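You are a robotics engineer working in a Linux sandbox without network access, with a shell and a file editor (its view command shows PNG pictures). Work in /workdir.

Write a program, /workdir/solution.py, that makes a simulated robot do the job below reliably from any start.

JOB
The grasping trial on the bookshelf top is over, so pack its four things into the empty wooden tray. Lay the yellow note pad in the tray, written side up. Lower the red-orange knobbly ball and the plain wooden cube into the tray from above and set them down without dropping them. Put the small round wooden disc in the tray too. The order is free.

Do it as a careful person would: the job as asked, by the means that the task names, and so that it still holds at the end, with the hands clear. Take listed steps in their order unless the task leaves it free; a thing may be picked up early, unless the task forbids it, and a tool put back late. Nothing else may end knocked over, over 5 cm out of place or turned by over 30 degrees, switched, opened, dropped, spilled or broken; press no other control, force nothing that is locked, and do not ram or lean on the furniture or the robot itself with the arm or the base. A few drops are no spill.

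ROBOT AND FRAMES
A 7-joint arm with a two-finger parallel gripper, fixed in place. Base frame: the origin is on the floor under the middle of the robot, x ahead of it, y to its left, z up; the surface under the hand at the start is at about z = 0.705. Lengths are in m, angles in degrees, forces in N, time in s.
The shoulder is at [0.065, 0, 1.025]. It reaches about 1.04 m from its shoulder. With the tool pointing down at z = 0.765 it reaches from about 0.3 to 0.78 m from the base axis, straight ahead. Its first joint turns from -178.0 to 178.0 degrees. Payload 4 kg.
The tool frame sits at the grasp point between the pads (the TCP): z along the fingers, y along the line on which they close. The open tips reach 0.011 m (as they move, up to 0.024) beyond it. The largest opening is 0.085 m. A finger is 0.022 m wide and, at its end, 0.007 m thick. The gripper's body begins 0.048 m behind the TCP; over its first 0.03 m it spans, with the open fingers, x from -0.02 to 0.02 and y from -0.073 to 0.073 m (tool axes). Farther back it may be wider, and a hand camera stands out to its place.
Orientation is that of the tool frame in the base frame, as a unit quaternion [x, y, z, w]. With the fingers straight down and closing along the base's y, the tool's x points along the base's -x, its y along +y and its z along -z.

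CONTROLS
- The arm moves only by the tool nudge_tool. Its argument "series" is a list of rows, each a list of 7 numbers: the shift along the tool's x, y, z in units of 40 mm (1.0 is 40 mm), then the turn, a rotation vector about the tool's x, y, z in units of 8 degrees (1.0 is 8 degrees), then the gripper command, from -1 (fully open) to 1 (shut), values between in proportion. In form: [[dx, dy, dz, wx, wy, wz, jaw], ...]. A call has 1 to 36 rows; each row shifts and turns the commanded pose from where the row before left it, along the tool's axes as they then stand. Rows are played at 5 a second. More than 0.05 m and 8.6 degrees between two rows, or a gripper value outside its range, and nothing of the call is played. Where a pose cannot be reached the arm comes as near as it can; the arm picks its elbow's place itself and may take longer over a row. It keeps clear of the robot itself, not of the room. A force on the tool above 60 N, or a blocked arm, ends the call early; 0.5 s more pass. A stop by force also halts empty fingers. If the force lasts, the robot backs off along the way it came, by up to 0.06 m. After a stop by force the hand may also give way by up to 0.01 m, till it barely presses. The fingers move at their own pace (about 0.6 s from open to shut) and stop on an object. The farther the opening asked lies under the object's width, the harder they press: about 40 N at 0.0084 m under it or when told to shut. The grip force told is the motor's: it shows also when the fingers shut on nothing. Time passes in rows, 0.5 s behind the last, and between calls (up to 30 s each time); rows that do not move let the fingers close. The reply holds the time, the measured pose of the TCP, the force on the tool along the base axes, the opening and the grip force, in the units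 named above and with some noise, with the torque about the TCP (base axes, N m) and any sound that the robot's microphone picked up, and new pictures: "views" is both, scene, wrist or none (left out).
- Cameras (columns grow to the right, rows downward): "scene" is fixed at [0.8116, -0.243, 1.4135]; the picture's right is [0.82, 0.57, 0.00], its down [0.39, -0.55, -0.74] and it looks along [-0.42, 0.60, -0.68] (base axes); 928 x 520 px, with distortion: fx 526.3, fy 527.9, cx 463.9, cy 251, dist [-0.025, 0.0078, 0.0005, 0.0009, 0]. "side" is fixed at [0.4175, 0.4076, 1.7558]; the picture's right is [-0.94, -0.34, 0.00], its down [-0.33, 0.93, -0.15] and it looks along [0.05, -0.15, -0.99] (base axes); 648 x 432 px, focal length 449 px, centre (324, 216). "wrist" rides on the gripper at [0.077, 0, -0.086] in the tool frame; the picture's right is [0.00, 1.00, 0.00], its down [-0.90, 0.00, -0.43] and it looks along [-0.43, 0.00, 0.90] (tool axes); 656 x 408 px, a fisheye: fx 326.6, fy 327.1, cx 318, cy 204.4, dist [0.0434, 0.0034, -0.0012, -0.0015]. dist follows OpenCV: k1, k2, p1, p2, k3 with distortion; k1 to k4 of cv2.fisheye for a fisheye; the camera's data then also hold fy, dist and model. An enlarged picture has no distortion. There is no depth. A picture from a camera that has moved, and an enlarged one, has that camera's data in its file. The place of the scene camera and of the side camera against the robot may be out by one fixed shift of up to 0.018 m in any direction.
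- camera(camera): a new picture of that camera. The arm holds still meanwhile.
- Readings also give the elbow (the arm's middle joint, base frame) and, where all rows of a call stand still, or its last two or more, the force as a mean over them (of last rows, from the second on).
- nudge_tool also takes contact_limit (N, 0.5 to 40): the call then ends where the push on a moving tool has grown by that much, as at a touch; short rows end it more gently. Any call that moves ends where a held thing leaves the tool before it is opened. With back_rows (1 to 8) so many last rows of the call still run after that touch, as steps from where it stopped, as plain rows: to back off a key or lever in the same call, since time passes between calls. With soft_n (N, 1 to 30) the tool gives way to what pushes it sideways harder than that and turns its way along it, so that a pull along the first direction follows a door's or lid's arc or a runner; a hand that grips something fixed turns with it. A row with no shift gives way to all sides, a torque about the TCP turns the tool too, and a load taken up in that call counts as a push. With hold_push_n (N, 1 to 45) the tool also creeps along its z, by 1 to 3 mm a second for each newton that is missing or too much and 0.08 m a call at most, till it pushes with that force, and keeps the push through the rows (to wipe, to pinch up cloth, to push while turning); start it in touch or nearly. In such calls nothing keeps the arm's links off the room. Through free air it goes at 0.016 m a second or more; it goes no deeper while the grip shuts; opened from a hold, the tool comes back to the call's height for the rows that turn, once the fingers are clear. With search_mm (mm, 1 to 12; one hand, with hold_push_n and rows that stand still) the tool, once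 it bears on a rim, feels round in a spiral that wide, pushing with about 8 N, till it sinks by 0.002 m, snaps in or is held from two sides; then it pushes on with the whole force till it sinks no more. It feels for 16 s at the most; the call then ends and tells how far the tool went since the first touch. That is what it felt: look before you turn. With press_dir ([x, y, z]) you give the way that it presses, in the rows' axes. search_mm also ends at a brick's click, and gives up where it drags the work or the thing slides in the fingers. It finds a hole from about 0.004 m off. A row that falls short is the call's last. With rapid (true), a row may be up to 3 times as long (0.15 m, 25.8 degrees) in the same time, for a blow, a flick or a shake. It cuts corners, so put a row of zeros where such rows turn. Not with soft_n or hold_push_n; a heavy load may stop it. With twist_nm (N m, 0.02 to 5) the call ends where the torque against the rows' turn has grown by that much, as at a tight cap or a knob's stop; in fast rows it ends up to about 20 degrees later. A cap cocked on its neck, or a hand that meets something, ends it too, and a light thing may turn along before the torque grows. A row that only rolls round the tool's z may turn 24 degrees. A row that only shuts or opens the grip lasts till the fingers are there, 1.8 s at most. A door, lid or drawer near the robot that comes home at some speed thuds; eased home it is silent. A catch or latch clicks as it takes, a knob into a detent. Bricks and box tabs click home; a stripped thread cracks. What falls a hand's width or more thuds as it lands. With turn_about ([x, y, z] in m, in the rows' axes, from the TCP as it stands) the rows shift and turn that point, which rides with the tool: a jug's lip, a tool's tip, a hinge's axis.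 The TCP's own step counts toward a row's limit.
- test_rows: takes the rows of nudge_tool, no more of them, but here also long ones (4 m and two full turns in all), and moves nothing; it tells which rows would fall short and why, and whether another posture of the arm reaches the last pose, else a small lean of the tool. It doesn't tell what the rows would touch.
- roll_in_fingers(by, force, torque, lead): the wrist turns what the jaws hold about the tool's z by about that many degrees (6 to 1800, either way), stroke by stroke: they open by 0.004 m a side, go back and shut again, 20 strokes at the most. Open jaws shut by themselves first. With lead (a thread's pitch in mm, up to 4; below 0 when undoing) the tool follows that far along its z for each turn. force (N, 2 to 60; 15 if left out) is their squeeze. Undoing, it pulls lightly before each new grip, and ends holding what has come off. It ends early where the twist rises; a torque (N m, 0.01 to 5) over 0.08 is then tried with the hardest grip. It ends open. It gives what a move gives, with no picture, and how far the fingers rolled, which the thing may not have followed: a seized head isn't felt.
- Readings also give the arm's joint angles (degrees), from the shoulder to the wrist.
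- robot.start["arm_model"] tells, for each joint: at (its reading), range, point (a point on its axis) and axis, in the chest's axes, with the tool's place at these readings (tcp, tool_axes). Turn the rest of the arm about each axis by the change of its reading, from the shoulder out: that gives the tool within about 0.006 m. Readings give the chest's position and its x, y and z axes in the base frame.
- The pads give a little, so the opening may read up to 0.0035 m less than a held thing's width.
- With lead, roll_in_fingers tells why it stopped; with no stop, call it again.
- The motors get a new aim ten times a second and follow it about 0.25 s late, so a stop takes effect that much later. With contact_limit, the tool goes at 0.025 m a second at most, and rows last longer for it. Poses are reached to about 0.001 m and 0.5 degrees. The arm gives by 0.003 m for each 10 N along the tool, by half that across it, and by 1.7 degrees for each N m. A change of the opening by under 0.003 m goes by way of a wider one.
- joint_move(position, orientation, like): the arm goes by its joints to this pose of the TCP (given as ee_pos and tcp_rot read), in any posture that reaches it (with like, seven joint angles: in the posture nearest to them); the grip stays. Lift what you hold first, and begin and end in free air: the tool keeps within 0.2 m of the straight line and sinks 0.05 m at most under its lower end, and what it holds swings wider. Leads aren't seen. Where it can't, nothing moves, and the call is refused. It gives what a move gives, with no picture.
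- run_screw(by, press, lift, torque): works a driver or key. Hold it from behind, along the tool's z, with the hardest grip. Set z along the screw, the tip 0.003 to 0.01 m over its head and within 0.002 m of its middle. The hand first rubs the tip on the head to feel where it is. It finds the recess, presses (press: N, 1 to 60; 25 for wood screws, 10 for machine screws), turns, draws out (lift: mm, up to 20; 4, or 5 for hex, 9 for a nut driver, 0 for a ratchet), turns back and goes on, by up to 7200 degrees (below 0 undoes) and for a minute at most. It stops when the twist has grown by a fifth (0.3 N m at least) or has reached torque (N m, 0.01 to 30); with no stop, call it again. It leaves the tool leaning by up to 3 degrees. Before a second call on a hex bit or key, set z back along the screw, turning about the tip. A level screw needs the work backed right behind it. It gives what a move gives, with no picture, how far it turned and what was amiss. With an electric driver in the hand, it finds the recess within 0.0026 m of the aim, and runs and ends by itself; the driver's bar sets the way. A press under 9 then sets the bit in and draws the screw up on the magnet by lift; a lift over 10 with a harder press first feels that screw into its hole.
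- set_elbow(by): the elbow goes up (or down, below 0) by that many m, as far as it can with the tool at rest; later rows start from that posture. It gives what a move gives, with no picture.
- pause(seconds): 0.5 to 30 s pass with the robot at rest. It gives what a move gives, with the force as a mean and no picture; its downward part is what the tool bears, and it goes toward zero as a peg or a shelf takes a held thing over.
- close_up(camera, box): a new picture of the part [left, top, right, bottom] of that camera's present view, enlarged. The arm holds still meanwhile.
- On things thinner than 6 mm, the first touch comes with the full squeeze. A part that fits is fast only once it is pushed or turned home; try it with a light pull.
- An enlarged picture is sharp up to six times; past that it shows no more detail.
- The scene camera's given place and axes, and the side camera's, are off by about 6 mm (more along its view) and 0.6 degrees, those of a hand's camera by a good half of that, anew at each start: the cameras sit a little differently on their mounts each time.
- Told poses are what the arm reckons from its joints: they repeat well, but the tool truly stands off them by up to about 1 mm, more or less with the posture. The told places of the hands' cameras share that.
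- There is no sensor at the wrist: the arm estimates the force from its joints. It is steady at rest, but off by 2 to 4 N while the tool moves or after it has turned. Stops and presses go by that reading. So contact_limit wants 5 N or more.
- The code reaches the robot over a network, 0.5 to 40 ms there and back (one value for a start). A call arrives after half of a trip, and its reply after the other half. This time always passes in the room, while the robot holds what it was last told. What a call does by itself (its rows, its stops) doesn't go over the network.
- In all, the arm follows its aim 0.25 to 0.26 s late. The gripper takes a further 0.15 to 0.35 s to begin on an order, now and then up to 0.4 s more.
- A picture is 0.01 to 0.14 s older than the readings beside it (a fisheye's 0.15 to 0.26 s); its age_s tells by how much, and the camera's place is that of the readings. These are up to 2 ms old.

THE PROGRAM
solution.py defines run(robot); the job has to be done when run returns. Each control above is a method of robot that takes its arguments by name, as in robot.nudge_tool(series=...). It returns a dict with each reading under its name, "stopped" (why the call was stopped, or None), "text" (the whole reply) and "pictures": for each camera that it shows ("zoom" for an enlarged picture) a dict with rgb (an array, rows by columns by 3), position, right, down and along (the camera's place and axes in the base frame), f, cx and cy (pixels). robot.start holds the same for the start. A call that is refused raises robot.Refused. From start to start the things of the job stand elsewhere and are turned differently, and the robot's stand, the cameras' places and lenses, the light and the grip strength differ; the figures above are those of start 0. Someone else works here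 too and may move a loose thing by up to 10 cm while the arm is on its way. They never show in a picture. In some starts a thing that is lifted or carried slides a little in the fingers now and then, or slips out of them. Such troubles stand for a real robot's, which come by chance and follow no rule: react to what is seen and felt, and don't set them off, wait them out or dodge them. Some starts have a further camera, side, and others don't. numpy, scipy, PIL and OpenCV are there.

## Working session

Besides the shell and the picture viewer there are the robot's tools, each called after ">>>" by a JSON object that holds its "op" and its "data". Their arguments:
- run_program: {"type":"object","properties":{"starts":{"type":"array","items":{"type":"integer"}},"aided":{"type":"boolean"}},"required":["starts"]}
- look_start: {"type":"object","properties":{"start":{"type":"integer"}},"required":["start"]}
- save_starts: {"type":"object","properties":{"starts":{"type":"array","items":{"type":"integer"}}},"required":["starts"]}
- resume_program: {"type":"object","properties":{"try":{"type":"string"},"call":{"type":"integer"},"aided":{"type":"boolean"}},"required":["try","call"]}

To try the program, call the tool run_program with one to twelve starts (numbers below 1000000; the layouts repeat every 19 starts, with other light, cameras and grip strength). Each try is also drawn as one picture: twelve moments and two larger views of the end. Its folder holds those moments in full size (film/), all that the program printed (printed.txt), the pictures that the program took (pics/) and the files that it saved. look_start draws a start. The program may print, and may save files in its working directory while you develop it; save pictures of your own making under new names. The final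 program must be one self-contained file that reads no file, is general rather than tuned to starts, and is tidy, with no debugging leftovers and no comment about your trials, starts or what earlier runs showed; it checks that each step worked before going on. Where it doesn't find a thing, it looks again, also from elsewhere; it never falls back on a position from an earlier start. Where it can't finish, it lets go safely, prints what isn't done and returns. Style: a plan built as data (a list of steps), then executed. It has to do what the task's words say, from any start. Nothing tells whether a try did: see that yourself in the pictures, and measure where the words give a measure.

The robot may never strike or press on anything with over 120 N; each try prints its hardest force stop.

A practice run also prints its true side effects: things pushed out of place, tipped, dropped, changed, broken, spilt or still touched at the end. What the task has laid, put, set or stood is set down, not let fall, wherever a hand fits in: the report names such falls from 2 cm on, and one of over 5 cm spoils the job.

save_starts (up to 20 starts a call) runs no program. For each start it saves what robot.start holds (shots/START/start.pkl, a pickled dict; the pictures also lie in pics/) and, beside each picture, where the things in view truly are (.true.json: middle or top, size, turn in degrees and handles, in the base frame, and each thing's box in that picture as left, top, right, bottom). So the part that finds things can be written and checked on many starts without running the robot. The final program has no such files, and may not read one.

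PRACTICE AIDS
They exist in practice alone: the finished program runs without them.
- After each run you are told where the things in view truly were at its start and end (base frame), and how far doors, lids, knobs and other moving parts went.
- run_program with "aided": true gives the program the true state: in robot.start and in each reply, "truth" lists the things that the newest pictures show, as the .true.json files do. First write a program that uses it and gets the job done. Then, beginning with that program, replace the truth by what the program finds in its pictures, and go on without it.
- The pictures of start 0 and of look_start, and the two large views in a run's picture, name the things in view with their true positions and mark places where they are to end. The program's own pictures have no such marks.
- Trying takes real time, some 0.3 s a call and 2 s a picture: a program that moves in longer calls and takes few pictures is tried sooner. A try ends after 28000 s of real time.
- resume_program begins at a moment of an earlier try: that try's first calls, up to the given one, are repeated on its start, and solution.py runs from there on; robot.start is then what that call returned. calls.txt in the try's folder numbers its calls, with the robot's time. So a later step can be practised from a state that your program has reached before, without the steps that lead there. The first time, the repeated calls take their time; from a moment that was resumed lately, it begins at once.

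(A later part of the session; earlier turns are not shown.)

View /workdir/runs/011_start2017/film.png

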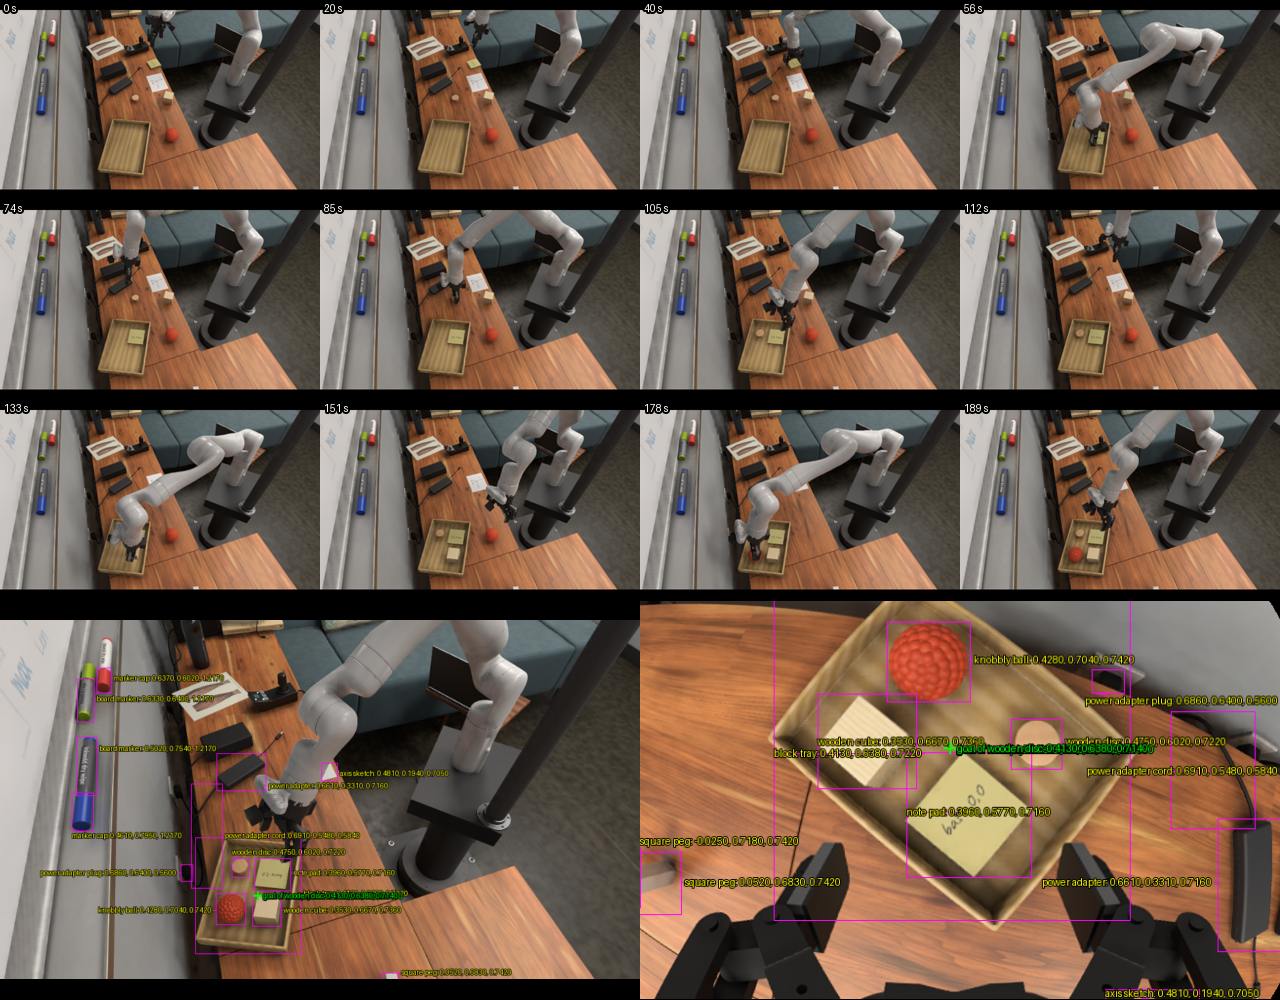

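```bash
cd /workdir/dev; ls; wc -l p*.py; cat p1_head.py p2_world.py p3_vision.py
```

```text
aided.py
build.sh
cal.pkl
common.py
ed.py
ev.py
lib.py
logwrap.py
old1
old2
p1_head.py
p2_world.py
p3_vision.py
p4_map.py
p5_plan.py
p6_arm.py
p7_job.py
sc.py
sheetA.jpg
sheetB.jpg
show.py
stats.py
t_cal.py
t_cls.py
t_det.py
t_fing.py
t_fing2.py
t_fixed.py
t_force.py
t_hold.py
t_map.py
t_traygeo.py
t_traymove.py
t_true.py
t_true2.py
t_w.py
t_w2.py
tmpcam.py
truecal.pkl
truecal2.pkl
v1.jpg
v2.jpg
   16 p1_head.py
  230 p2_world.py
  224 p3_vision.py
   66 p4_map.py
  110 p5_plan.py
   85 p6_arm.py
  316 p7_job.py
 1047 total
"""Pack the note pad, the disc, the cube and the ball into the wooden tray.

The fixed cameras tell roughly where things are. The hand camera, calibrated on the open
fingers, measures them by fitting their shapes to its pictures. Grasps and places are chosen with
a model of the hand, and every step is checked by sight and by feel before the next one begins.
"""
from collections import Counter, namedtuple
from copy import copy
from dataclasses import dataclass, replace
from functools import cache, cached_property
from itertools import combinations, dropwhile, product

import cv2
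import numpy as np
from scipy import ndimage
from scipy.spatial.transform import Rotation, Slerp

SHELF_Z = 0.705          # the stated height of the shelf top; the calibration refines it
UP = np.array([0.0, 0.0, 1.0])


class Trouble(Exception):
    """A step did not work out."""


# ---------------------------------------------------------------------------------------------
# The things and their shapes
# ---------------------------------------------------------------------------------------------

@dataclass(frozen=True)
class Kind:
    """What a thing is like."""
    name: str
    form: str
    size: tuple
    tint: tuple              # log G, log R/G and log G/B, less those of the shelf top
    rough: float = 0.0004    # how far its real outline strays from the plain form
    tip_gap: float = 0.008   # how far over its foot the finger tips stay
    give: float = 0.0        # how much narrower it gets in a firm grip

    @property
    def half(self):
        return np.array(self.size) / 2


PAD = Kind("note pad", "box", (0.076, 0.076, 0.011), (0.65, -0.41, -0.10), tip_gap=0.0018)
CUBE = Kind("wooden cube", "box", (0.05, 0.05, 0.05), (0.66, -0.36, -0.24))
DISC = Kind("wooden disc", "cylinder", (0.039, 0.039, 0.022), (0.50, -0.24, -0.15), tip_gap=0.003)
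BALL = Kind("knobbly ball", "ball", (0.062, 0.062, 0.062), (-0.30, 0.46, -0.06), rough=0.0018, give=0.015)
TRAY = Kind("tray", "tray", (0.26, 0.2, 0.035), (0.37, -0.27, -0.06), rough=0.001)
FINGERS = Kind("fingers", "fingers", (0.022, 0.085, 0.038), ())
TRAY_WALL, TRAY_FLOOR = 0.006, 0.006
SHELF_TINT = (0.0, 0.0, 0.0)


def unit(vectors):
    return vectors / (np.linalg.norm(vectors, axis=-1, keepdims=True) + 1e-12)


def turned(yaw):
    return Rotation.from_euler("z", yaw, degrees=True).as_matrix()


def heading(vector):
    return np.degrees(np.arctan2(vector[..., 1], vector[..., 0]))


def wrapped(angle):
    return (angle + 180) % 360 - 180


def lattice(*ticks):
    return np.stack(np.meshgrid(*ticks, indexing="ij"), -1)


def circle(count):
    angles = np.arange(count) * 2 * np.pi / count
    return np.stack([np.cos(angles), np.sin(angles), 0 * angles], -1)


def box_edges(half, shows):
    """Points and tangents along each edge of a box for whose two faces shows(face, face) holds."""
    points, tangents = [], []
    for (i, j), signs in product(combinations(range(3), 2), product((-1, 1), repeat=2)):
        if shows((i, signs[0]), (j, signs[1])):
            along = np.eye(3)[3 - i - j]
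            middle = half * (signs[0] * np.eye(3)[i] + signs[1] * np.eye(3)[j])
            for share in np.linspace(-0.88, 0.88, int(20 * (half @ along) / half.max())):
                points.append(middle + share * half * along)
                tangents.append(along)
    return np.array(points), np.array(tangents)


def box_points(box, spacing):
    """Points spread over the faces of a box (low corner, high corner)."""
    counts = np.ceil(np.abs(box[1] - box[0]) / spacing).astype(int) + 1
    points = lattice(*map(np.linspace, box[0], box[1], counts)).reshape(-1, 3)
    return points[(np.isclose(points, box[0]) | np.isclose(points, box[1])).any(1)]


def box_distance(excess):
    """Signed distance to a box, from how far a point lies beyond each pair of its faces."""
    return np.linalg.norm(np.maximum(excess, 0), axis=-1) + np.minimum(excess.max(-1), 0)


@dataclass(frozen=True, eq=False)
class Pose:
    centre: np.ndarray
    axes: np.ndarray

    def local(self, points):
        return (points - self.centre) @ self.axes

    def placed(self, points):
        return self.centre + points @ self.axes.T

    def moved(self, step):
        """Shifted by step[:3] and turned by the rotation vector step[3:]."""
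        return replace(self, centre=self.centre + step[:3],
                       axes=Rotation.from_rotvec(step[3:]).as_matrix() @ self.axes)

    def raised(self, by):
        return replace(self, centre=self.centre + by * UP)

    def no_lower_than(self, height):
        return self.raised(max(0.0, height - self.centre[2]))

    def carried(self, before, after):
        """Taken along by a body that goes from the pose before to the pose after."""
        return replace(self, centre=after.placed(before.local(self.centre)),
                       axes=after.axes @ before.axes.T @ self.axes)


@dataclass(frozen=True, eq=False)
class Thing(Pose):
    """A thing at a pose; score (0 to 1) tells how well a picture bore that out."""
    kind: Kind
    score: float = 0.0

    @cached_property
    def hull(self):
        """Points that span the thing."""
        half = self.kind.half
        if self.kind.form == "ball":
            rings = [circle(16) * np.cos(angle) + UP * np.sin(angle) for angle in np.radians(range(-90, 91, 30))]
            return self.placed(half * np.vstack(rings))
        if self.kind.form == "cylinder":
            return self.placed(half * np.vstack([circle(24) - UP, circle(24) + UP]))
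        return self.placed(box_points(np.array([-half, half]), half[0] / 3))

    @property
    def foot(self):
        return self.hull[:, 2].min()

    @property
    def top(self):
        return self.hull[:, 2].max()

    @property
    def tilt(self):
        return np.degrees(np.arccos(min(1.0, abs(self.axes[2, 2]))))

    def outline(self, eye):
        """Points and tangents of the edges that show from eye."""
        half, eye = self.kind.half, self.local(eye)
        if self.kind.form == "ball":
            ring = Rotation.align_vectors([eye], [UP])[0].apply(circle(60))
            sine = half[0] / np.linalg.norm(eye)
            points = half[0] * (ring * np.sqrt(max(1 - sine ** 2, 0)) + unit(eye) * sine)
            tangents = np.cross(unit(eye), ring)
        elif self.kind.form == "cylinder":
            ring, ends = np.tile(circle(48), (2, 1)), np.repeat([UP, -UP], 48, 0)
            points = (ring + ends) * half
            shows = (((eye - points) * ring).sum(1) > 0) | (((eye - points) * ends).sum(1) > 0)
            points, tangents = points[shows], np.cross(UP, ring[shows])
        elif self.kind.form == "fingers":
            ends = FINGER_EDGES + [0, half[1], 0]
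            ends = np.concatenate([ends, ends * [1, -1, 1]])
            points = np.linspace(ends[:, 0], ends[:, 1], 8).reshape(-1, 3)
            tangents = np.tile(unit(ends[:, 1] - ends[:, 0]), (8, 1))
        else:
            points, tangents = box_edges(half, lambda *faces: any(s * eye[i] > half[i] for i, s in faces))
            if self.kind.form == "tray":
                inner = box_edges(half - [TRAY_WALL, TRAY_WALL, 0], lambda *faces: (2, 1) in faces)
                points, tangents = np.vstack([points, inner[0]]), np.vstack([tangents, inner[1]])
        return self.placed(points), tangents @ self.axes.T

    def face(self):
        """Points that show the thing's own colour from above."""
        points = lattice(*[np.linspace(-0.85, 0.85, 9)] * 2, [0.0 if self.kind is BALL else 1.0]).reshape(-1, 3)
        if self.kind.form in ("ball", "cylinder"):
            points = points[np.hypot(points[:, 0], points[:, 1]) < 0.87]
        return self.placed(points * self.kind.half)

    def distance(self, points):
        """Signed distance of points to the thing; of the tray only the walls count."""
        local, half = self.local(points), self.kind.half
        if self.kind.form == "ball":      # nothing that comes from above gets under it
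            return np.linalg.norm(np.maximum(points - self.centre, [-np.inf, -np.inf, 0]), axis=-1) - half[0]
        if self.kind.form == "cylinder":
            across = np.linalg.norm(local[..., :2], axis=-1) - half[0]
        else:
            across = box_distance(np.abs(local[..., :2]) - half[:2])
        if self.kind.form == "tray":
            across = np.abs(across + TRAY_WALL / 2) - TRAY_WALL / 2
        return box_distance(np.stack([across, np.abs(local[..., 2]) - half[2]], -1))

    def covers(self, points, margin=0.0):
        """Whether points lie over or under the thing, grown by margin."""
        local, half = self.local(points)[..., :2], self.kind.half[:2]
        if self.kind.form in ("ball", "cylinder"):
            return np.linalg.norm(local, axis=-1) < half[0] + margin
        return (np.abs(local) < half + margin).all(-1)


# ---------------------------------------------------------------------------------------------
# The hand's shape
# ---------------------------------------------------------------------------------------------

FULL_OPENING = 0.085
# The edges of an open finger that the hand camera sees (tool frame, y from the finger's inner face).
FINGER_EDGES = np.array([[(11, 2, 7.6), (11, 6.5, 7.6)], [(11, 2.5, -26.7), (11, 6.5, -26.7)],
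                         [(11, 1.7, -24), (11, 1.7, 6)], [(11, 7, -24), (11, 7, 6)],
                         [(-8, 0.3, 10.8), (8, 0.3, 10.8)], [(-11, 0.35, -20), (-11, 0.35, 4)]]) / 1000


def tip_depth(opening):
    """How far the finger tips reach beyond the TCP; they swing forward as they close."""
    return 0.024 - 0.013 * (opening / FULL_OPENING) ** 2.8


def hand_parts(opening):
    """The hand as boxes (low corner, high corner) in the tool frame, the six finger parts first."""
    y, tip = opening / 2, tip_depth(opening)
    finger = [((-0.011, y, tip - 0.038), (0.011, y + 0.007, tip)),
              ((-0.011, y, tip - 0.040), (0.011, y + 0.015, tip - 0.007)),
              ((-0.020, y, -0.048), (0.020, y + 0.032, tip - 0.040))]
    body = [((-0.020, -0.073, -0.105), (0.020, 0.073, -0.048)),      # linkage
            ((-0.060, -0.040, -0.140), (0.040, 0.040, -0.080)),      # housing
            ((0.040, -0.016, -0.125), (0.108, 0.016, -0.075))]       # camera
    return np.concatenate([finger, np.multiply(finger, [1, -1, 1]), body])


@cache
def hand_points(opening):
    return np.vstack([box_points(part, 0.008) for part in hand_parts(opening)])


# ---------------------------------------------------------------------------------------------
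# Seeing
# ---------------------------------------------------------------------------------------------

EDGE_WEIGHTS = (1, 2, 2)     # a change of hue counts for more than one of brightness


def sample(image, pixels):
    """The image's values at pixels (..., 2); zero outside it."""
    flat = np.clip(pixels, -9, 9999).reshape(-1, 2).astype(np.float32)
    padded = np.pad(flat, ((0, 512 - len(flat) % 512), (0, 0))).reshape(-1, 512, 2)
    values = cv2.remap(np.asarray(image, np.float32), padded, None, cv2.INTER_LINEAR)
    return values.reshape(-1, *image.shape[2:])[:len(flat)].reshape(pixels.shape[:-1] + image.shape[2:])


def tool_pose(reply):
    return Pose(np.array(reply["ee_pos"]), Rotation.from_quat(reply["tcp_rot"]).as_matrix())


class View:
    """One picture of a reply. mount is the hand camera's true place in the tool frame."""

    def __init__(self, reply, camera, mount=None):
        self.picture, self.tool = reply["pictures"][camera], tool_pose(reply)
        self.axes = np.column_stack([self.picture[key] for key in ("right", "down", "along")])
        self.eye = np.array(self.picture["position"]) if mount is None else self.tool.placed(mount)
        self.open_sight = np.pad(np.ones(np.subtract(self.picture["rgb"].shape[:2], 6), np.float32), 3)
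        if camera == "wrist":
            for part in hand_parts(max(reply["opening"], 0))[:6]:
                self.hide(self.tool.placed(box_points(part, 0.02)))

    def silhouette(self, points):
        """The pixels that a convex body covers, and a few more."""
        mask = np.zeros(self.open_sight.shape, np.uint8)
        patch = cv2.convexHull(self.project(points).astype(np.int32))
        return cv2.polylines(cv2.fillConvexPoly(mask, patch, 1), [patch], True, 1, 7) > 0

    def hide(self, points):
        self.open_sight = self.open_sight * ~self.silhouette(points)

    def from_tool(self):
        """The same view in the tool's frame."""
        view = copy(self)
        view.eye, view.axes = self.tool.local(self.eye), self.tool.axes.T @ self.axes
        return view

    def project(self, points):
        lens = self.picture
        x, y, z = np.moveaxis((points - self.eye) @ self.axes, -1, 0)
        if lens.get("model") == "fisheye":
            radius = np.hypot(x, y) + 1e-12
            angle = np.minimum(np.arctan2(radius, z), 1.5)
            scale = angle * np.polyval([*lens["dist"][3::-1], 1], angle ** 2) / radius
            x, y = x * scale, y * scale
        else:
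            k1, k2, p1, p2, k3 = lens.get("dist", np.zeros(5))
            z = np.maximum(z, np.hypot(x, y) / 1.6 + 1e-9)
            x, y = x / z, y / z
            r2 = x * x + y * y
            scale = np.polyval([k3, k2, k1, 1], r2)
            x, y = (x * scale + 2 * p1 * x * y + p2 * (r2 + 2 * x * x),
                    y * scale + 2 * p2 * x * y + p1 * (r2 + 2 * y * y))
        return np.stack([lens["cx"] + lens["f"] * x, lens["cy"] + lens.get("fy", lens["f"]) * y], -1)

    def at(self, image, points):
        return sample(image, self.project(points))

    @cached_property
    def colours(self):
        """Each pixel's log G, log R/G and log G/B."""
        smooth = cv2.GaussianBlur(np.asarray(self.picture["rgb"], np.float32), (0, 0), 0.8)
        red, green, blue = np.moveaxis(np.log(smooth + 4), -1, 0)
        return np.stack([green, red - green, green - blue], -1)

    @cached_property
    def shelf_colour(self):
        """The colour of the shelf top here; tints go by it, which takes out the light and the colour cast."""
        wood = (self.colours > [3.6, 0.3, 0.25]).all(-1) & (self.colours[..., 1] < 0.7)
        return np.median(self.colours[wood], 0) if wood.mean() > 0.04 else np.array([4.6, 0.45, 0.45])

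    def likeness(self, tint, colours=None, leeway=0.09):
        """0 to 1 for each pixel (or each of colours): how near it is to tint. Shade counts for little."""
        green, redness, yellowness = np.moveaxis(self.colours if colours is None else colours, -1, 0)
        want, white = np.float32(self.shelf_colour + tint), np.float32(np.log(258))
        level = green - yellowness + want[2]      # judged by blue, the last channel to be overexposed
        want_red, want_green = np.minimum(level + want[1], white), np.minimum(level, white)
        off = ((redness - want_red + want_green) ** 2 + (green - want_green) ** 2) / leeway ** 2
        return np.exp(-0.5 * (off + ((level - want[0]) / 0.6) ** 2))

    @cached_property
    def edges(self):
        """0 to 1 for each pixel: how clearly an edge passes by."""
        slopes = [cv2.Sobel(self.colours, -1, *order, scale=0.25) * np.float32(EDGE_WEIGHTS) for order in ((1, 0), (0, 1))]
        return cv2.dilate(edginess(np.linalg.norm(np.dstack(slopes), axis=-1) / 2), np.ones((3, 3)))


def edge_evidence(view, thing, reach=0.0):
    """How strong an edge runs along the thing's outline, and up to reach to either side of it.

    Returns the offsets, the contrast for each outline point and offset, and by how many offsets each
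    point moves for a unit step of Thing.moved. It returns None where too little of the thing shows.
    """
    points, tangents = thing.outline(view.eye)
    shows = (view.at(view.open_sight, points) > 0.5) | (thing.kind is FINGERS)
    if shows.sum() < 10:
        return None
    points, tangents = points[shows], tangents[shows]
    pixels = view.project(points)
    flow = np.stack([view.project(points + 1e-5 * axis) - pixels for axis in np.eye(3)], -1) / 1e-5
    pixels_per_metre = view.picture["f"] / np.linalg.norm(thing.centre - view.eye)
    grain = max(1.0, thing.kind.rough * pixels_per_metre)
    along = grain * unit(np.einsum("nij,nj->ni", flow, tangents))
    across = along[:, ::-1] * [1, -1]
    shift = np.einsum("ni,nij->nj", across, flow) / grain ** 2
    last = 4 + np.ceil(reach * pixels_per_metre / grain)
    offsets = np.arange(-last, last + 0.1, 0.5)
    spots = pixels[:, None] + offsets[:, None] * across[:, None]

    def change(way):
        step = sample(view.colours, spots + way[:, None]) - sample(view.colours, spots - way[:, None])
        return np.linalg.norm(step * ([0, 1.5, 0] if thing.kind is BALL else EDGE_WEIGHTS), axis=-1)

    contrast = np.maximum(change(across) - change(along), 0)
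    return offsets, contrast, np.hstack([shift, np.cross(points - thing.centre, shift)])


def edginess(contrast):
    return contrast ** 2 / (contrast ** 2 + 0.09 ** 2)


def snap(view, thing, spans):
    """The thing moved, by up to spans (as in Thing.moved), to where its edges fit best."""
    spans = np.asarray(spans)
    count = 1 + 2 * min(8, round(4000 ** (1 / np.count_nonzero(spans)) / 2))
    steps = lattice(*[np.linspace(-span, span, count) if span else [0] for span in spans]).reshape(-1, 6)
    evidence = edge_evidence(view, thing, 1.5 * (spans[:3].max() + spans[3:].max() * thing.kind.half[0]))
    if evidence is None:
        return thing
    offsets, contrast, motion = evidence
    strength = ndimage.gaussian_filter1d(edginess(contrast / 1.5), len(offsets) / count / 4, axis=1)
    columns = np.clip(np.rint(2 * (steps @ motion.T - offsets[0])).astype(int), 0, len(offsets) - 1)
    return thing.moved(steps[strength[np.arange(len(motion)), columns].sum(1).argmax()])


def fit(view, thing, spans, share=0.75):
    """The thing fitted to the picture's edges within spans. A full score wants that share of it in sight."""
    spans = np.multiply(spans, {"ball": [1, 1, 1, 0, 0, 0], "cylinder": [1, 1, 1, 1, 1, 0]}.get(thing.kind.form, 1))
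    thing = snap(view, snap(view, thing, spans), spans / 3)
    scale = np.minimum(spans, np.repeat([0.002, 0.05], 3))
    for _ in range(4):
        evidence = edge_evidence(view, thing)
        if evidence is None:
            return replace(thing, score=0.0)
        offsets, contrast, motion = evidence
        pull = contrast ** 3 * np.exp(-0.5 * (offsets / 1.5) ** 2) + 1e-12
        miss = pull @ offsets / pull.sum(1)
        support = edginess(contrast[:, np.abs(offsets) <= 1].max(1))
        weight = support / np.sqrt(1 + miss ** 2)
        system = weight[:, None] * motion * scale
        thing = thing.moved(scale * np.linalg.solve(system.T @ system + np.eye(6), system.T @ (weight * miss)))
    return replace(thing, score=support.sum() / max(len(support), share * len(thing.outline(view.eye)[0])))


def track(view, thing, spans, share=0.5):
    """The thing fitted where it is expected, unless it fits clearly better elsewhere within spans."""
    here, *elsewhere = (fit(view, thing, np.multiply(spans, part), share) for part in (0.2, 0.5, 1))
    return max([here, *elsewhere], key=lambda found: found.score + 0.06 * (found is here))


def judged_by_colour(view, thing):
    face = thing.face()
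    sight = view.at(view.open_sight, face)
    colour = sight @ view.likeness(thing.kind.tint, view.at(view.colours, face)) / (sight.sum() + 1e-6)
    return replace(thing, score=thing.score * min(1, 0.2 + 1.3 * colour))


def top_answer(colour, edges, kind, yaw, cell):
    """For maps seen from above: how well the thing's top, at each cell, is filled by its colour and framed by edges."""
    count = int(np.linalg.norm(kind.half[:2]) / cell) + 2
    points = lattice(*[np.arange(-count, count + 1) * cell] * 2, [0.0])[:, :, 0]
    top = Thing(np.zeros(3), turned(yaw), kind)
    inside, frame = top.covers(points), top.covers(points, cell / 2) & ~top.covers(points, -cell / 2)
    filled, framed = (cv2.filter2D(layer, -1, np.float32(mask / mask.sum()))
                      for layer, mask in ((colour, inside), (edges, frame)))
    return filled * framed ** 2


def detect(view, kind, near, radius, ground, count=5):
    """Fitted poses of kind within radius of near, the best first. ground(point) is the height it stands on."""
    cell = 0.006 if kind is TRAY else 0.003
    ticks = np.arange(-radius - kind.size[0], radius + kind.size[0], cell)
    height = ground(near) + (kind.half[2] if kind is BALL else kind.size[2])
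    plane = lattice(near[0] + ticks, near[1] + ticks, [height])[:, :, 0]
    colour, edges = (view.at(layer * view.open_sight, plane) for layer in (view.likeness(kind.tint), view.edges))
    yaws = {"box": range(0, 90, 10), "tray": range(0, 180, 4)}.get(kind.form, [0])
    answers = np.array([top_answer(colour, edges, kind, yaw, cell) for yaw in yaws])
    best = np.where(np.linalg.norm((plane - near)[..., :2], axis=-1) <= radius, answers.max(0), 0)
    spans = (0.02, 0.02, 0, 0, 0, 0.1) if kind is TRAY else (0.012, 0.012, 0, 0, 0, 0.3)
    found = []
    while len(found) < count and best.max() > 0.01:
        i, j = np.unravel_index(best.argmax(), best.shape)
        best[np.linalg.norm(plane - plane[i, j], axis=-1) < 0.4 * kind.size[1]] = 0
        centre = np.array([*plane[i, j, :2], ground(plane[i, j]) + kind.half[2]])
        guess = Thing(centre, turned(yaws[answers[:, i, j].argmax()]), kind)
        found.append(judged_by_colour(view, fit(view, guess, spans)))
    return sorted(found, key=lambda thing: -thing.score)


def camera_mount(reply):
    """The hand camera's true place in the tool frame, from where the open fingers show in its picture."""
    view = View(reply, "wrist").from_tool()
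    fingers = Thing(np.zeros(3), np.eye(3), FINGERS)
    for span in (0.013, 0.004):
        fingers = fit(view, fingers, (span, span, span, 0, 0, 0))
    return fingers.local(view.eye)


def shows_writing(view, pad):
    """Whether there are dark strokes on the pad's upper side."""
    ticks = np.linspace(-0.8, 0.8, 64)
    light = view.at(view.colours[..., 0], pad.placed(lattice(ticks, ticks, [1.0])[:, :, 0] * PAD.half))
    return np.mean(cv2.morphologyEx(light, cv2.MORPH_BLACKHAT, np.ones((7, 7))) > 0.08) > 0.01
```

```bash
cd /workdir/dev; cat p4_map.py p5_plan.py p6_arm.py
```

```text
class Surroundings:
    """Where the wall is and what else stands on the shelf, carved out of the hand camera's pictures.

    Space counts as taken until a picture shows wood, paper or a thing of the job behind it.
    """
    CELL, LEVELS, EXTENT = 0.006, 22, 1.1
    WALL_GAP = 0.07          # the room that is counted on behind the shelf's far edge

    def __init__(self):
        ticks = np.arange(-self.EXTENT, self.EXTENT, self.CELL)
        self.cells = lattice(ticks, ticks, [SHELF_Z])[:, :, 0]
        self.wood, self.covered = np.zeros((2, len(ticks), len(ticks)), bool)
        self.nearest_look = np.full(self.wood.shape, np.inf)
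        self.free = np.zeros((*self.wood.shape, self.LEVELS), bool)

    def add(self, view, things):
        def without_specks(mask, size):
            return cv2.medianBlur(np.uint8(mask), size) > 0

        light, redness, yellowness = np.moveaxis(view.colours - view.shelf_colour, -1, 0)
        warmth = redness + yellowness
        paper = without_specks((light > 0.2) & (warmth < -0.78), 31)
        dark = without_specks(warmth + 0.55 * light < -0.85, 3) & ~paper | without_specks(light < -0.9, 13)
        pale = without_specks(warmth < -0.52, 7) & ~ndimage.maximum_filter(paper, 35)
        harmless = ndimage.grey_opening(~dark & ~pale, 15)
        for thing in things:
            harmless |= view.silhouette(thing.hull)
        distance = np.linalg.norm(self.cells - view.eye, axis=-1)
        near = distance < 1.9 * (view.eye[2] - SHELF_Z)
        columns = self.cells[near][:, None] + np.outer(np.arange(self.LEVELS) * self.CELL, UP)
        self.free[near] |= view.at(harmless * view.open_sight, columns) > 0.5
        self.wood[near] |= view.at(without_specks(view.likeness(SHELF_TINT) > 0.15, 9), self.cells[near]) > 0.5
        nearer = near & (distance < self.nearest_look) & (view.at(view.open_sight, self.cells) > 0.5)
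        self.covered[nearer] = view.at(harmless, self.cells[nearer]) < 0.5
        self.nearest_look[nearer] = distance[nearer]

    def heights(self, things):
        """For each cell, how high something other than the things may stand on it."""
        sector = np.rint(bearing(self.cells)).astype(int) % 360
        radius = np.linalg.norm((self.cells - SHOULDER)[..., :2], axis=-1)
        front = np.full(360, np.inf)
        wood = ndimage.binary_opening(self.wood)
        np.minimum.at(front, sector[wood], radius[wood])
        on_shelf = (radius > front[sector] + 0.015) & (self.wall_distance()(self.cells) > self.WALL_GAP + 0.015)
        on_shelf &= ~np.any([thing.covers(self.cells, 0.004) for thing in things], 0)
        levels = on_shelf * np.maximum(np.cumprod(~self.free, -1).sum(-1), 2 * self.covered)
        return self.CELL * np.minimum(levels, ndimage.rank_filter(levels, -3, size=3))      # without lone cells

    def wall_distance(self):
        """As a function of the place. The wall rises behind the longest straight edge at which the wood ends."""
        wood, normals, bins = (self.cells - SHOULDER)[self.wood], circle(360), np.arange(0.2, 1.4, 0.002)
        counts = np.array([np.histogram(wood @ normal, bins)[0] for normal in normals], float)
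        counts = ndimage.gaussian_filter1d(counts, 2)
        drop = counts[:, :-10] - 2 * np.maximum.accumulate(counts[:, ::-1], 1)[:, ::-1][:, 10:]
        way, edge = np.unravel_index(drop.argmax(), drop.shape)
        return lambda points: bins[edge + 4] + self.WALL_GAP - (points - SHOULDER) @ normals[way]

    def distances_from_way(self, start, goal):
        offsets, way = (self.cells - start)[..., :2], (goal - start)[:2]
        return np.linalg.norm(offsets - np.clip(offsets @ way / (way @ way + 1e-9), 0, 1)[..., None] * way, axis=-1)

    def index(self, points):
        """Points as fractional indices of cell and level."""
        return np.moveaxis((points - self.cells[0, 0]) / self.CELL, -1, 0)


# ---------------------------------------------------------------------------------------------
# Choosing grasps and places
# ---------------------------------------------------------------------------------------------

SHOULDER = np.array([0.06, 0.0, 1.025])
WRIST = np.array([0.0, 0.0, -0.31])      # the wrist joint in the tool frame
WRIST_REACH = (0.27, 0.722)              # its distance from the shoulder, short of the elbow's stops
WRIST_ROOM = 0.16                        # it keeps this far from the wall and from what hangs there
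ROOM = 0.012                             # the clearance that the hand would like to have
LEANS = (0, 6, 12, 18, 24, 30)


def tool_axes(yaw, lean):
    """Fingers down with the camera on the side of yaw, and their tips leaning towards that side."""
    return Rotation.from_euler("ZY", [yaw, -lean], degrees=True).as_matrix() @ np.diag([1.0, -1.0, -1.0])


def bearing(point):
    return heading(point - SHOULDER)


def opening_for(kind):
    return min(FULL_OPENING, kind.size[0] + 0.014 + 2 * kind.rough)


class Space:
    """The room that the hand has round a place: among the things, the clutter and the wall."""

    def __init__(self, surroundings, things, near, but):
        self.surroundings, self.others = surroundings, [thing for thing in things if thing.kind is not but]
        self.wall_distance = surroundings.wall_distance()
        self.corner = np.maximum(surroundings.index(near).astype(int) - 50, 0) * [1, 1, 0]
        heights = surroundings.heights(things)[self.corner[0]:, self.corner[1]:][:100, :100]
        empty = heights[..., None] <= surroundings.CELL * np.arange(surroundings.LEVELS + 8)
        self.clutter = surroundings.CELL * (ndimage.distance_transform_edt(empty) - 0.5
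                                            - ndimage.distance_transform_edt(~empty)) + empty.all()

    def clearance(self, points):
        index = self.surroundings.index(points) - self.corner[:, None]
        return min(ndimage.map_coordinates(self.clutter, index, order=1, mode="nearest").min(),
                   self.wall_distance(points).min(), *[thing.distance(points).min() for thing in self.others])

    def reaches(self, pose):
        """Whether the arm can bring the tool straight down to pose."""
        wrists = np.array([pose.raised(lift).placed(WRIST) for lift in (0, 0.1)])
        spans = np.linalg.norm(wrists - SHOULDER, axis=1)
        return (WRIST_REACH[0] < spans.min() and spans.max() < WRIST_REACH[1]
                and self.wall_distance(wrists).min() > WRIST_ROOM)

    def best(self, options, points):
        """Of (cost, tool pose) options the one with room for points (tool frame), and its clearance."""
        best, least = None, np.inf
        for cost, pose in sorted(options, key=lambda option: option[0]):
            if cost >= least:
                break
            if self.reaches(pose):
                clearance = self.clearance(pose.placed(points))
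                cost += 10 * max(0.0, ROOM - clearance) ** 2 / ROOM
                if cost < least:
                    best, least = (pose, clearance), cost
        if best is None:
            raise Trouble("it is out of reach")
        return best


def twist_cost(pose):
    """The wrist's last joint is at mid-range with the camera on the far side, and at its stop opposite."""
    twist = abs(wrapped(heading(pose.axes[:, 0]) - bearing(pose.centre)))
    return 0.0001 * twist + 0.002 * max(0.0, twist - 150)


def choose_slot(kind, tray, packed):
    """The middle of a free quarter of the tray; the nearer ones are for the flat things."""
    quarters = [np.array([x, y, 0]) for x, y in product((-1, 1), repeat=2)]
    free = [quarter for quarter in quarters
            if not any((tray.local(thing.centre) * quarter)[:2].min() > 0 for thing in packed)]
    slots = sorted((tray.placed(quarter * 0.45 * (TRAY.half - TRAY_WALL)) for quarter in free),
                   key=lambda slot: np.linalg.norm(slot - SHOULDER))
    waiting = [flat for flat in (PAD, DISC) if all(thing.kind is not flat for thing in packed)]
    return slots[waiting.index(kind) if kind in waiting else len(waiting)]


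def choose_grasp(space, thing, slot):
    """A tool pose round the thing, leaning as much as it takes to reach slot, and its clearance."""
    kind = thing.kind
    needed = next((lean for lean in LEANS if space.reaches(Pose(slot, tool_axes(bearing(slot) + 30, lean)))),
                  LEANS[-1])
    options = []
    for yaw, lean in product(range(0, 360, 90 if kind.form == "box" else 10), LEANS):
        pose = Pose(thing.centre, thing.axes @ tool_axes(yaw, lean))
        tips = thing.local(pose.placed(hand_points(kind.size[0] - kind.give)))[:, 2].min()
        back = max(0.0, kind.tip_gap - kind.half[2] - tips)
        pose = replace(pose, centre=thing.centre + back * thing.axes[:, 2])
        options.append((twist_cost(pose) + max(0.004 * (needed - lean), 0.001 * (lean - needed)), pose))
    return space.best(options, hand_points(opening_for(kind)))


def choose_place(space, held, tool, tray, slot):
    """A tool pose that has the held thing lie flat on the tray's floor near slot, and its clearance."""
    room = TRAY.half[:2] - TRAY_WALL - held.kind.half[:2] - 0.004
    height = TRAY_FLOOR - TRAY.half[2] + held.kind.half[2]
    spots = tray.placed(lattice(*[np.linspace(-r, r, int(r / 0.003)) for r in room], [height]).reshape(-1, 3))
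    options = []
    for yaw in range(0, 360, 15):
        pose = tool.carried(held, Pose(slot, tray.axes @ turned(yaw)))
        cost = twist_cost(pose) + 0.01 * (held.kind.form == "box" and yaw % 90 != 0)
        options += [(cost + np.hypot(*shift[:2]), Pose(pose.centre + shift, pose.axes)) for shift in spots - slot]
    return space.best(options, np.vstack([hand_points(opening_for(held.kind)), tool.local(held.hull)]))


# ---------------------------------------------------------------------------------------------
# Moving
# ---------------------------------------------------------------------------------------------

class Arm:
    """Takes the tool along straight lines and keeps the newest reply."""
    ROW_SHIFT, ROW_TURN, ROW_TIME, MOST_ROWS = 0.04, 8.0, 0.2, 36

    def __init__(self, robot):
        self.robot, self.reply, self.asked_opening = robot, robot.start, FULL_OPENING

    @property
    def pose(self):
        return tool_pose(self.reply)

    @property
    def opening(self):
        return self.reply["opening"]

    def line(self, start, goal, speed):
        """Poses a row apart from start to goal; the hand turns the way round that its last joint allows."""
        yaws = [heading(pose.axes[:, 1]) for pose in (start, goal)]
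        joint = self.reply["joint angles"][6] - wrapped(bearing(goal.centre) - bearing(start.centre))
        turn = wrapped(yaws[1] - yaws[0])
        if abs(turn) > 10:
            turn = wrapped(joint + turn) - joint
        leans = Rotation.from_matrix([turned(-yaw) @ pose.axes for yaw, pose in zip(yaws, (start, goal))])
        angle = abs(turn) + np.degrees((leans[0].inv() * leans[1]).magnitude())
        way = goal.centre - start.centre
        count = int(max(np.linalg.norm(way) / (speed * self.ROW_TIME), angle / self.ROW_TURN)) + 1
        return [Pose(start.centre + share * way,
                     turned(yaws[0] + share * turn) @ Slerp([0, 1], leans)(share).as_matrix())
                for share in np.linspace(0, 1, count + 1)[1:]]

    def play(self, goals, speed, rest, views="none", **options):
        """Goes through goals and then rests for so many rows. Returns why it was stopped, if it was."""
        poses = [self.pose]
        for goal in goals:
            poses += self.line(poses[-1], goal, speed)
        poses += [poses[-1]] * rest
        rows = []
        for before, after in zip(poses, poses[1:]):
            turn = Rotation.from_matrix(before.axes.T @ after.axes).as_rotvec(degrees=True)
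            rows.append(np.r_[before.local(after.centre) / self.ROW_SHIFT, turn / self.ROW_TURN,
                              1 - 2 * self.asked_opening / FULL_OPENING].tolist())
        while rows:
            series, rows = rows[:self.MOST_ROWS], rows[self.MOST_ROWS:]
            self.reply = self.robot.nudge_tool(series=series, views="none" if rows else views, **options)
            if self.reply["stopped"]:
                break
        return self.reply["stopped"]

    def move(self, *goals, speed=0.2):
        """Moves through free air."""
        stopped = self.play(goals, speed, rest=2)
        if stopped:
            raise Trouble(stopped)
        if np.linalg.norm(self.pose.centre - goals[-1].centre) > 0.015:
            raise Trouble("the arm fell short")

    def feel(self, goal, speed=0.025):
        """Moves slowly till the goal or till the tool touches something; returns whether it was stopped."""
        return bool(self.play([goal], speed, rest=2, contact_limit=6))

    def set_opening(self, opening):
        self.asked_opening = opening
        self.play([], 0, rest=3)

    def picture(self, camera):
        return {**self.reply, **self.robot.camera(camera=camera)}

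    def reset(self, towards):
        """Goes, in free air, to an elbow-up posture that faces a point."""
        angle = bearing(towards)
        position = SHOULDER + turned(angle) @ [0.42, 0, -0.07]
        orientation = Rotation.from_matrix(tool_axes(angle, 0)).as_quat()
        if self.pose.centre[2] < position[2]:
            self.play([self.pose.no_lower_than(position[2])], 0.2, rest=0)
        try:
            self.reply = self.robot.joint_move(position=position.tolist(), orientation=orientation.tolist(),
                                               like=[float(angle), 20, 0, 100, 0, 60, 0])
        except self.robot.Refused:
            self.play([Pose(position, tool_axes(angle, 0))], 0.2, rest=2)
```

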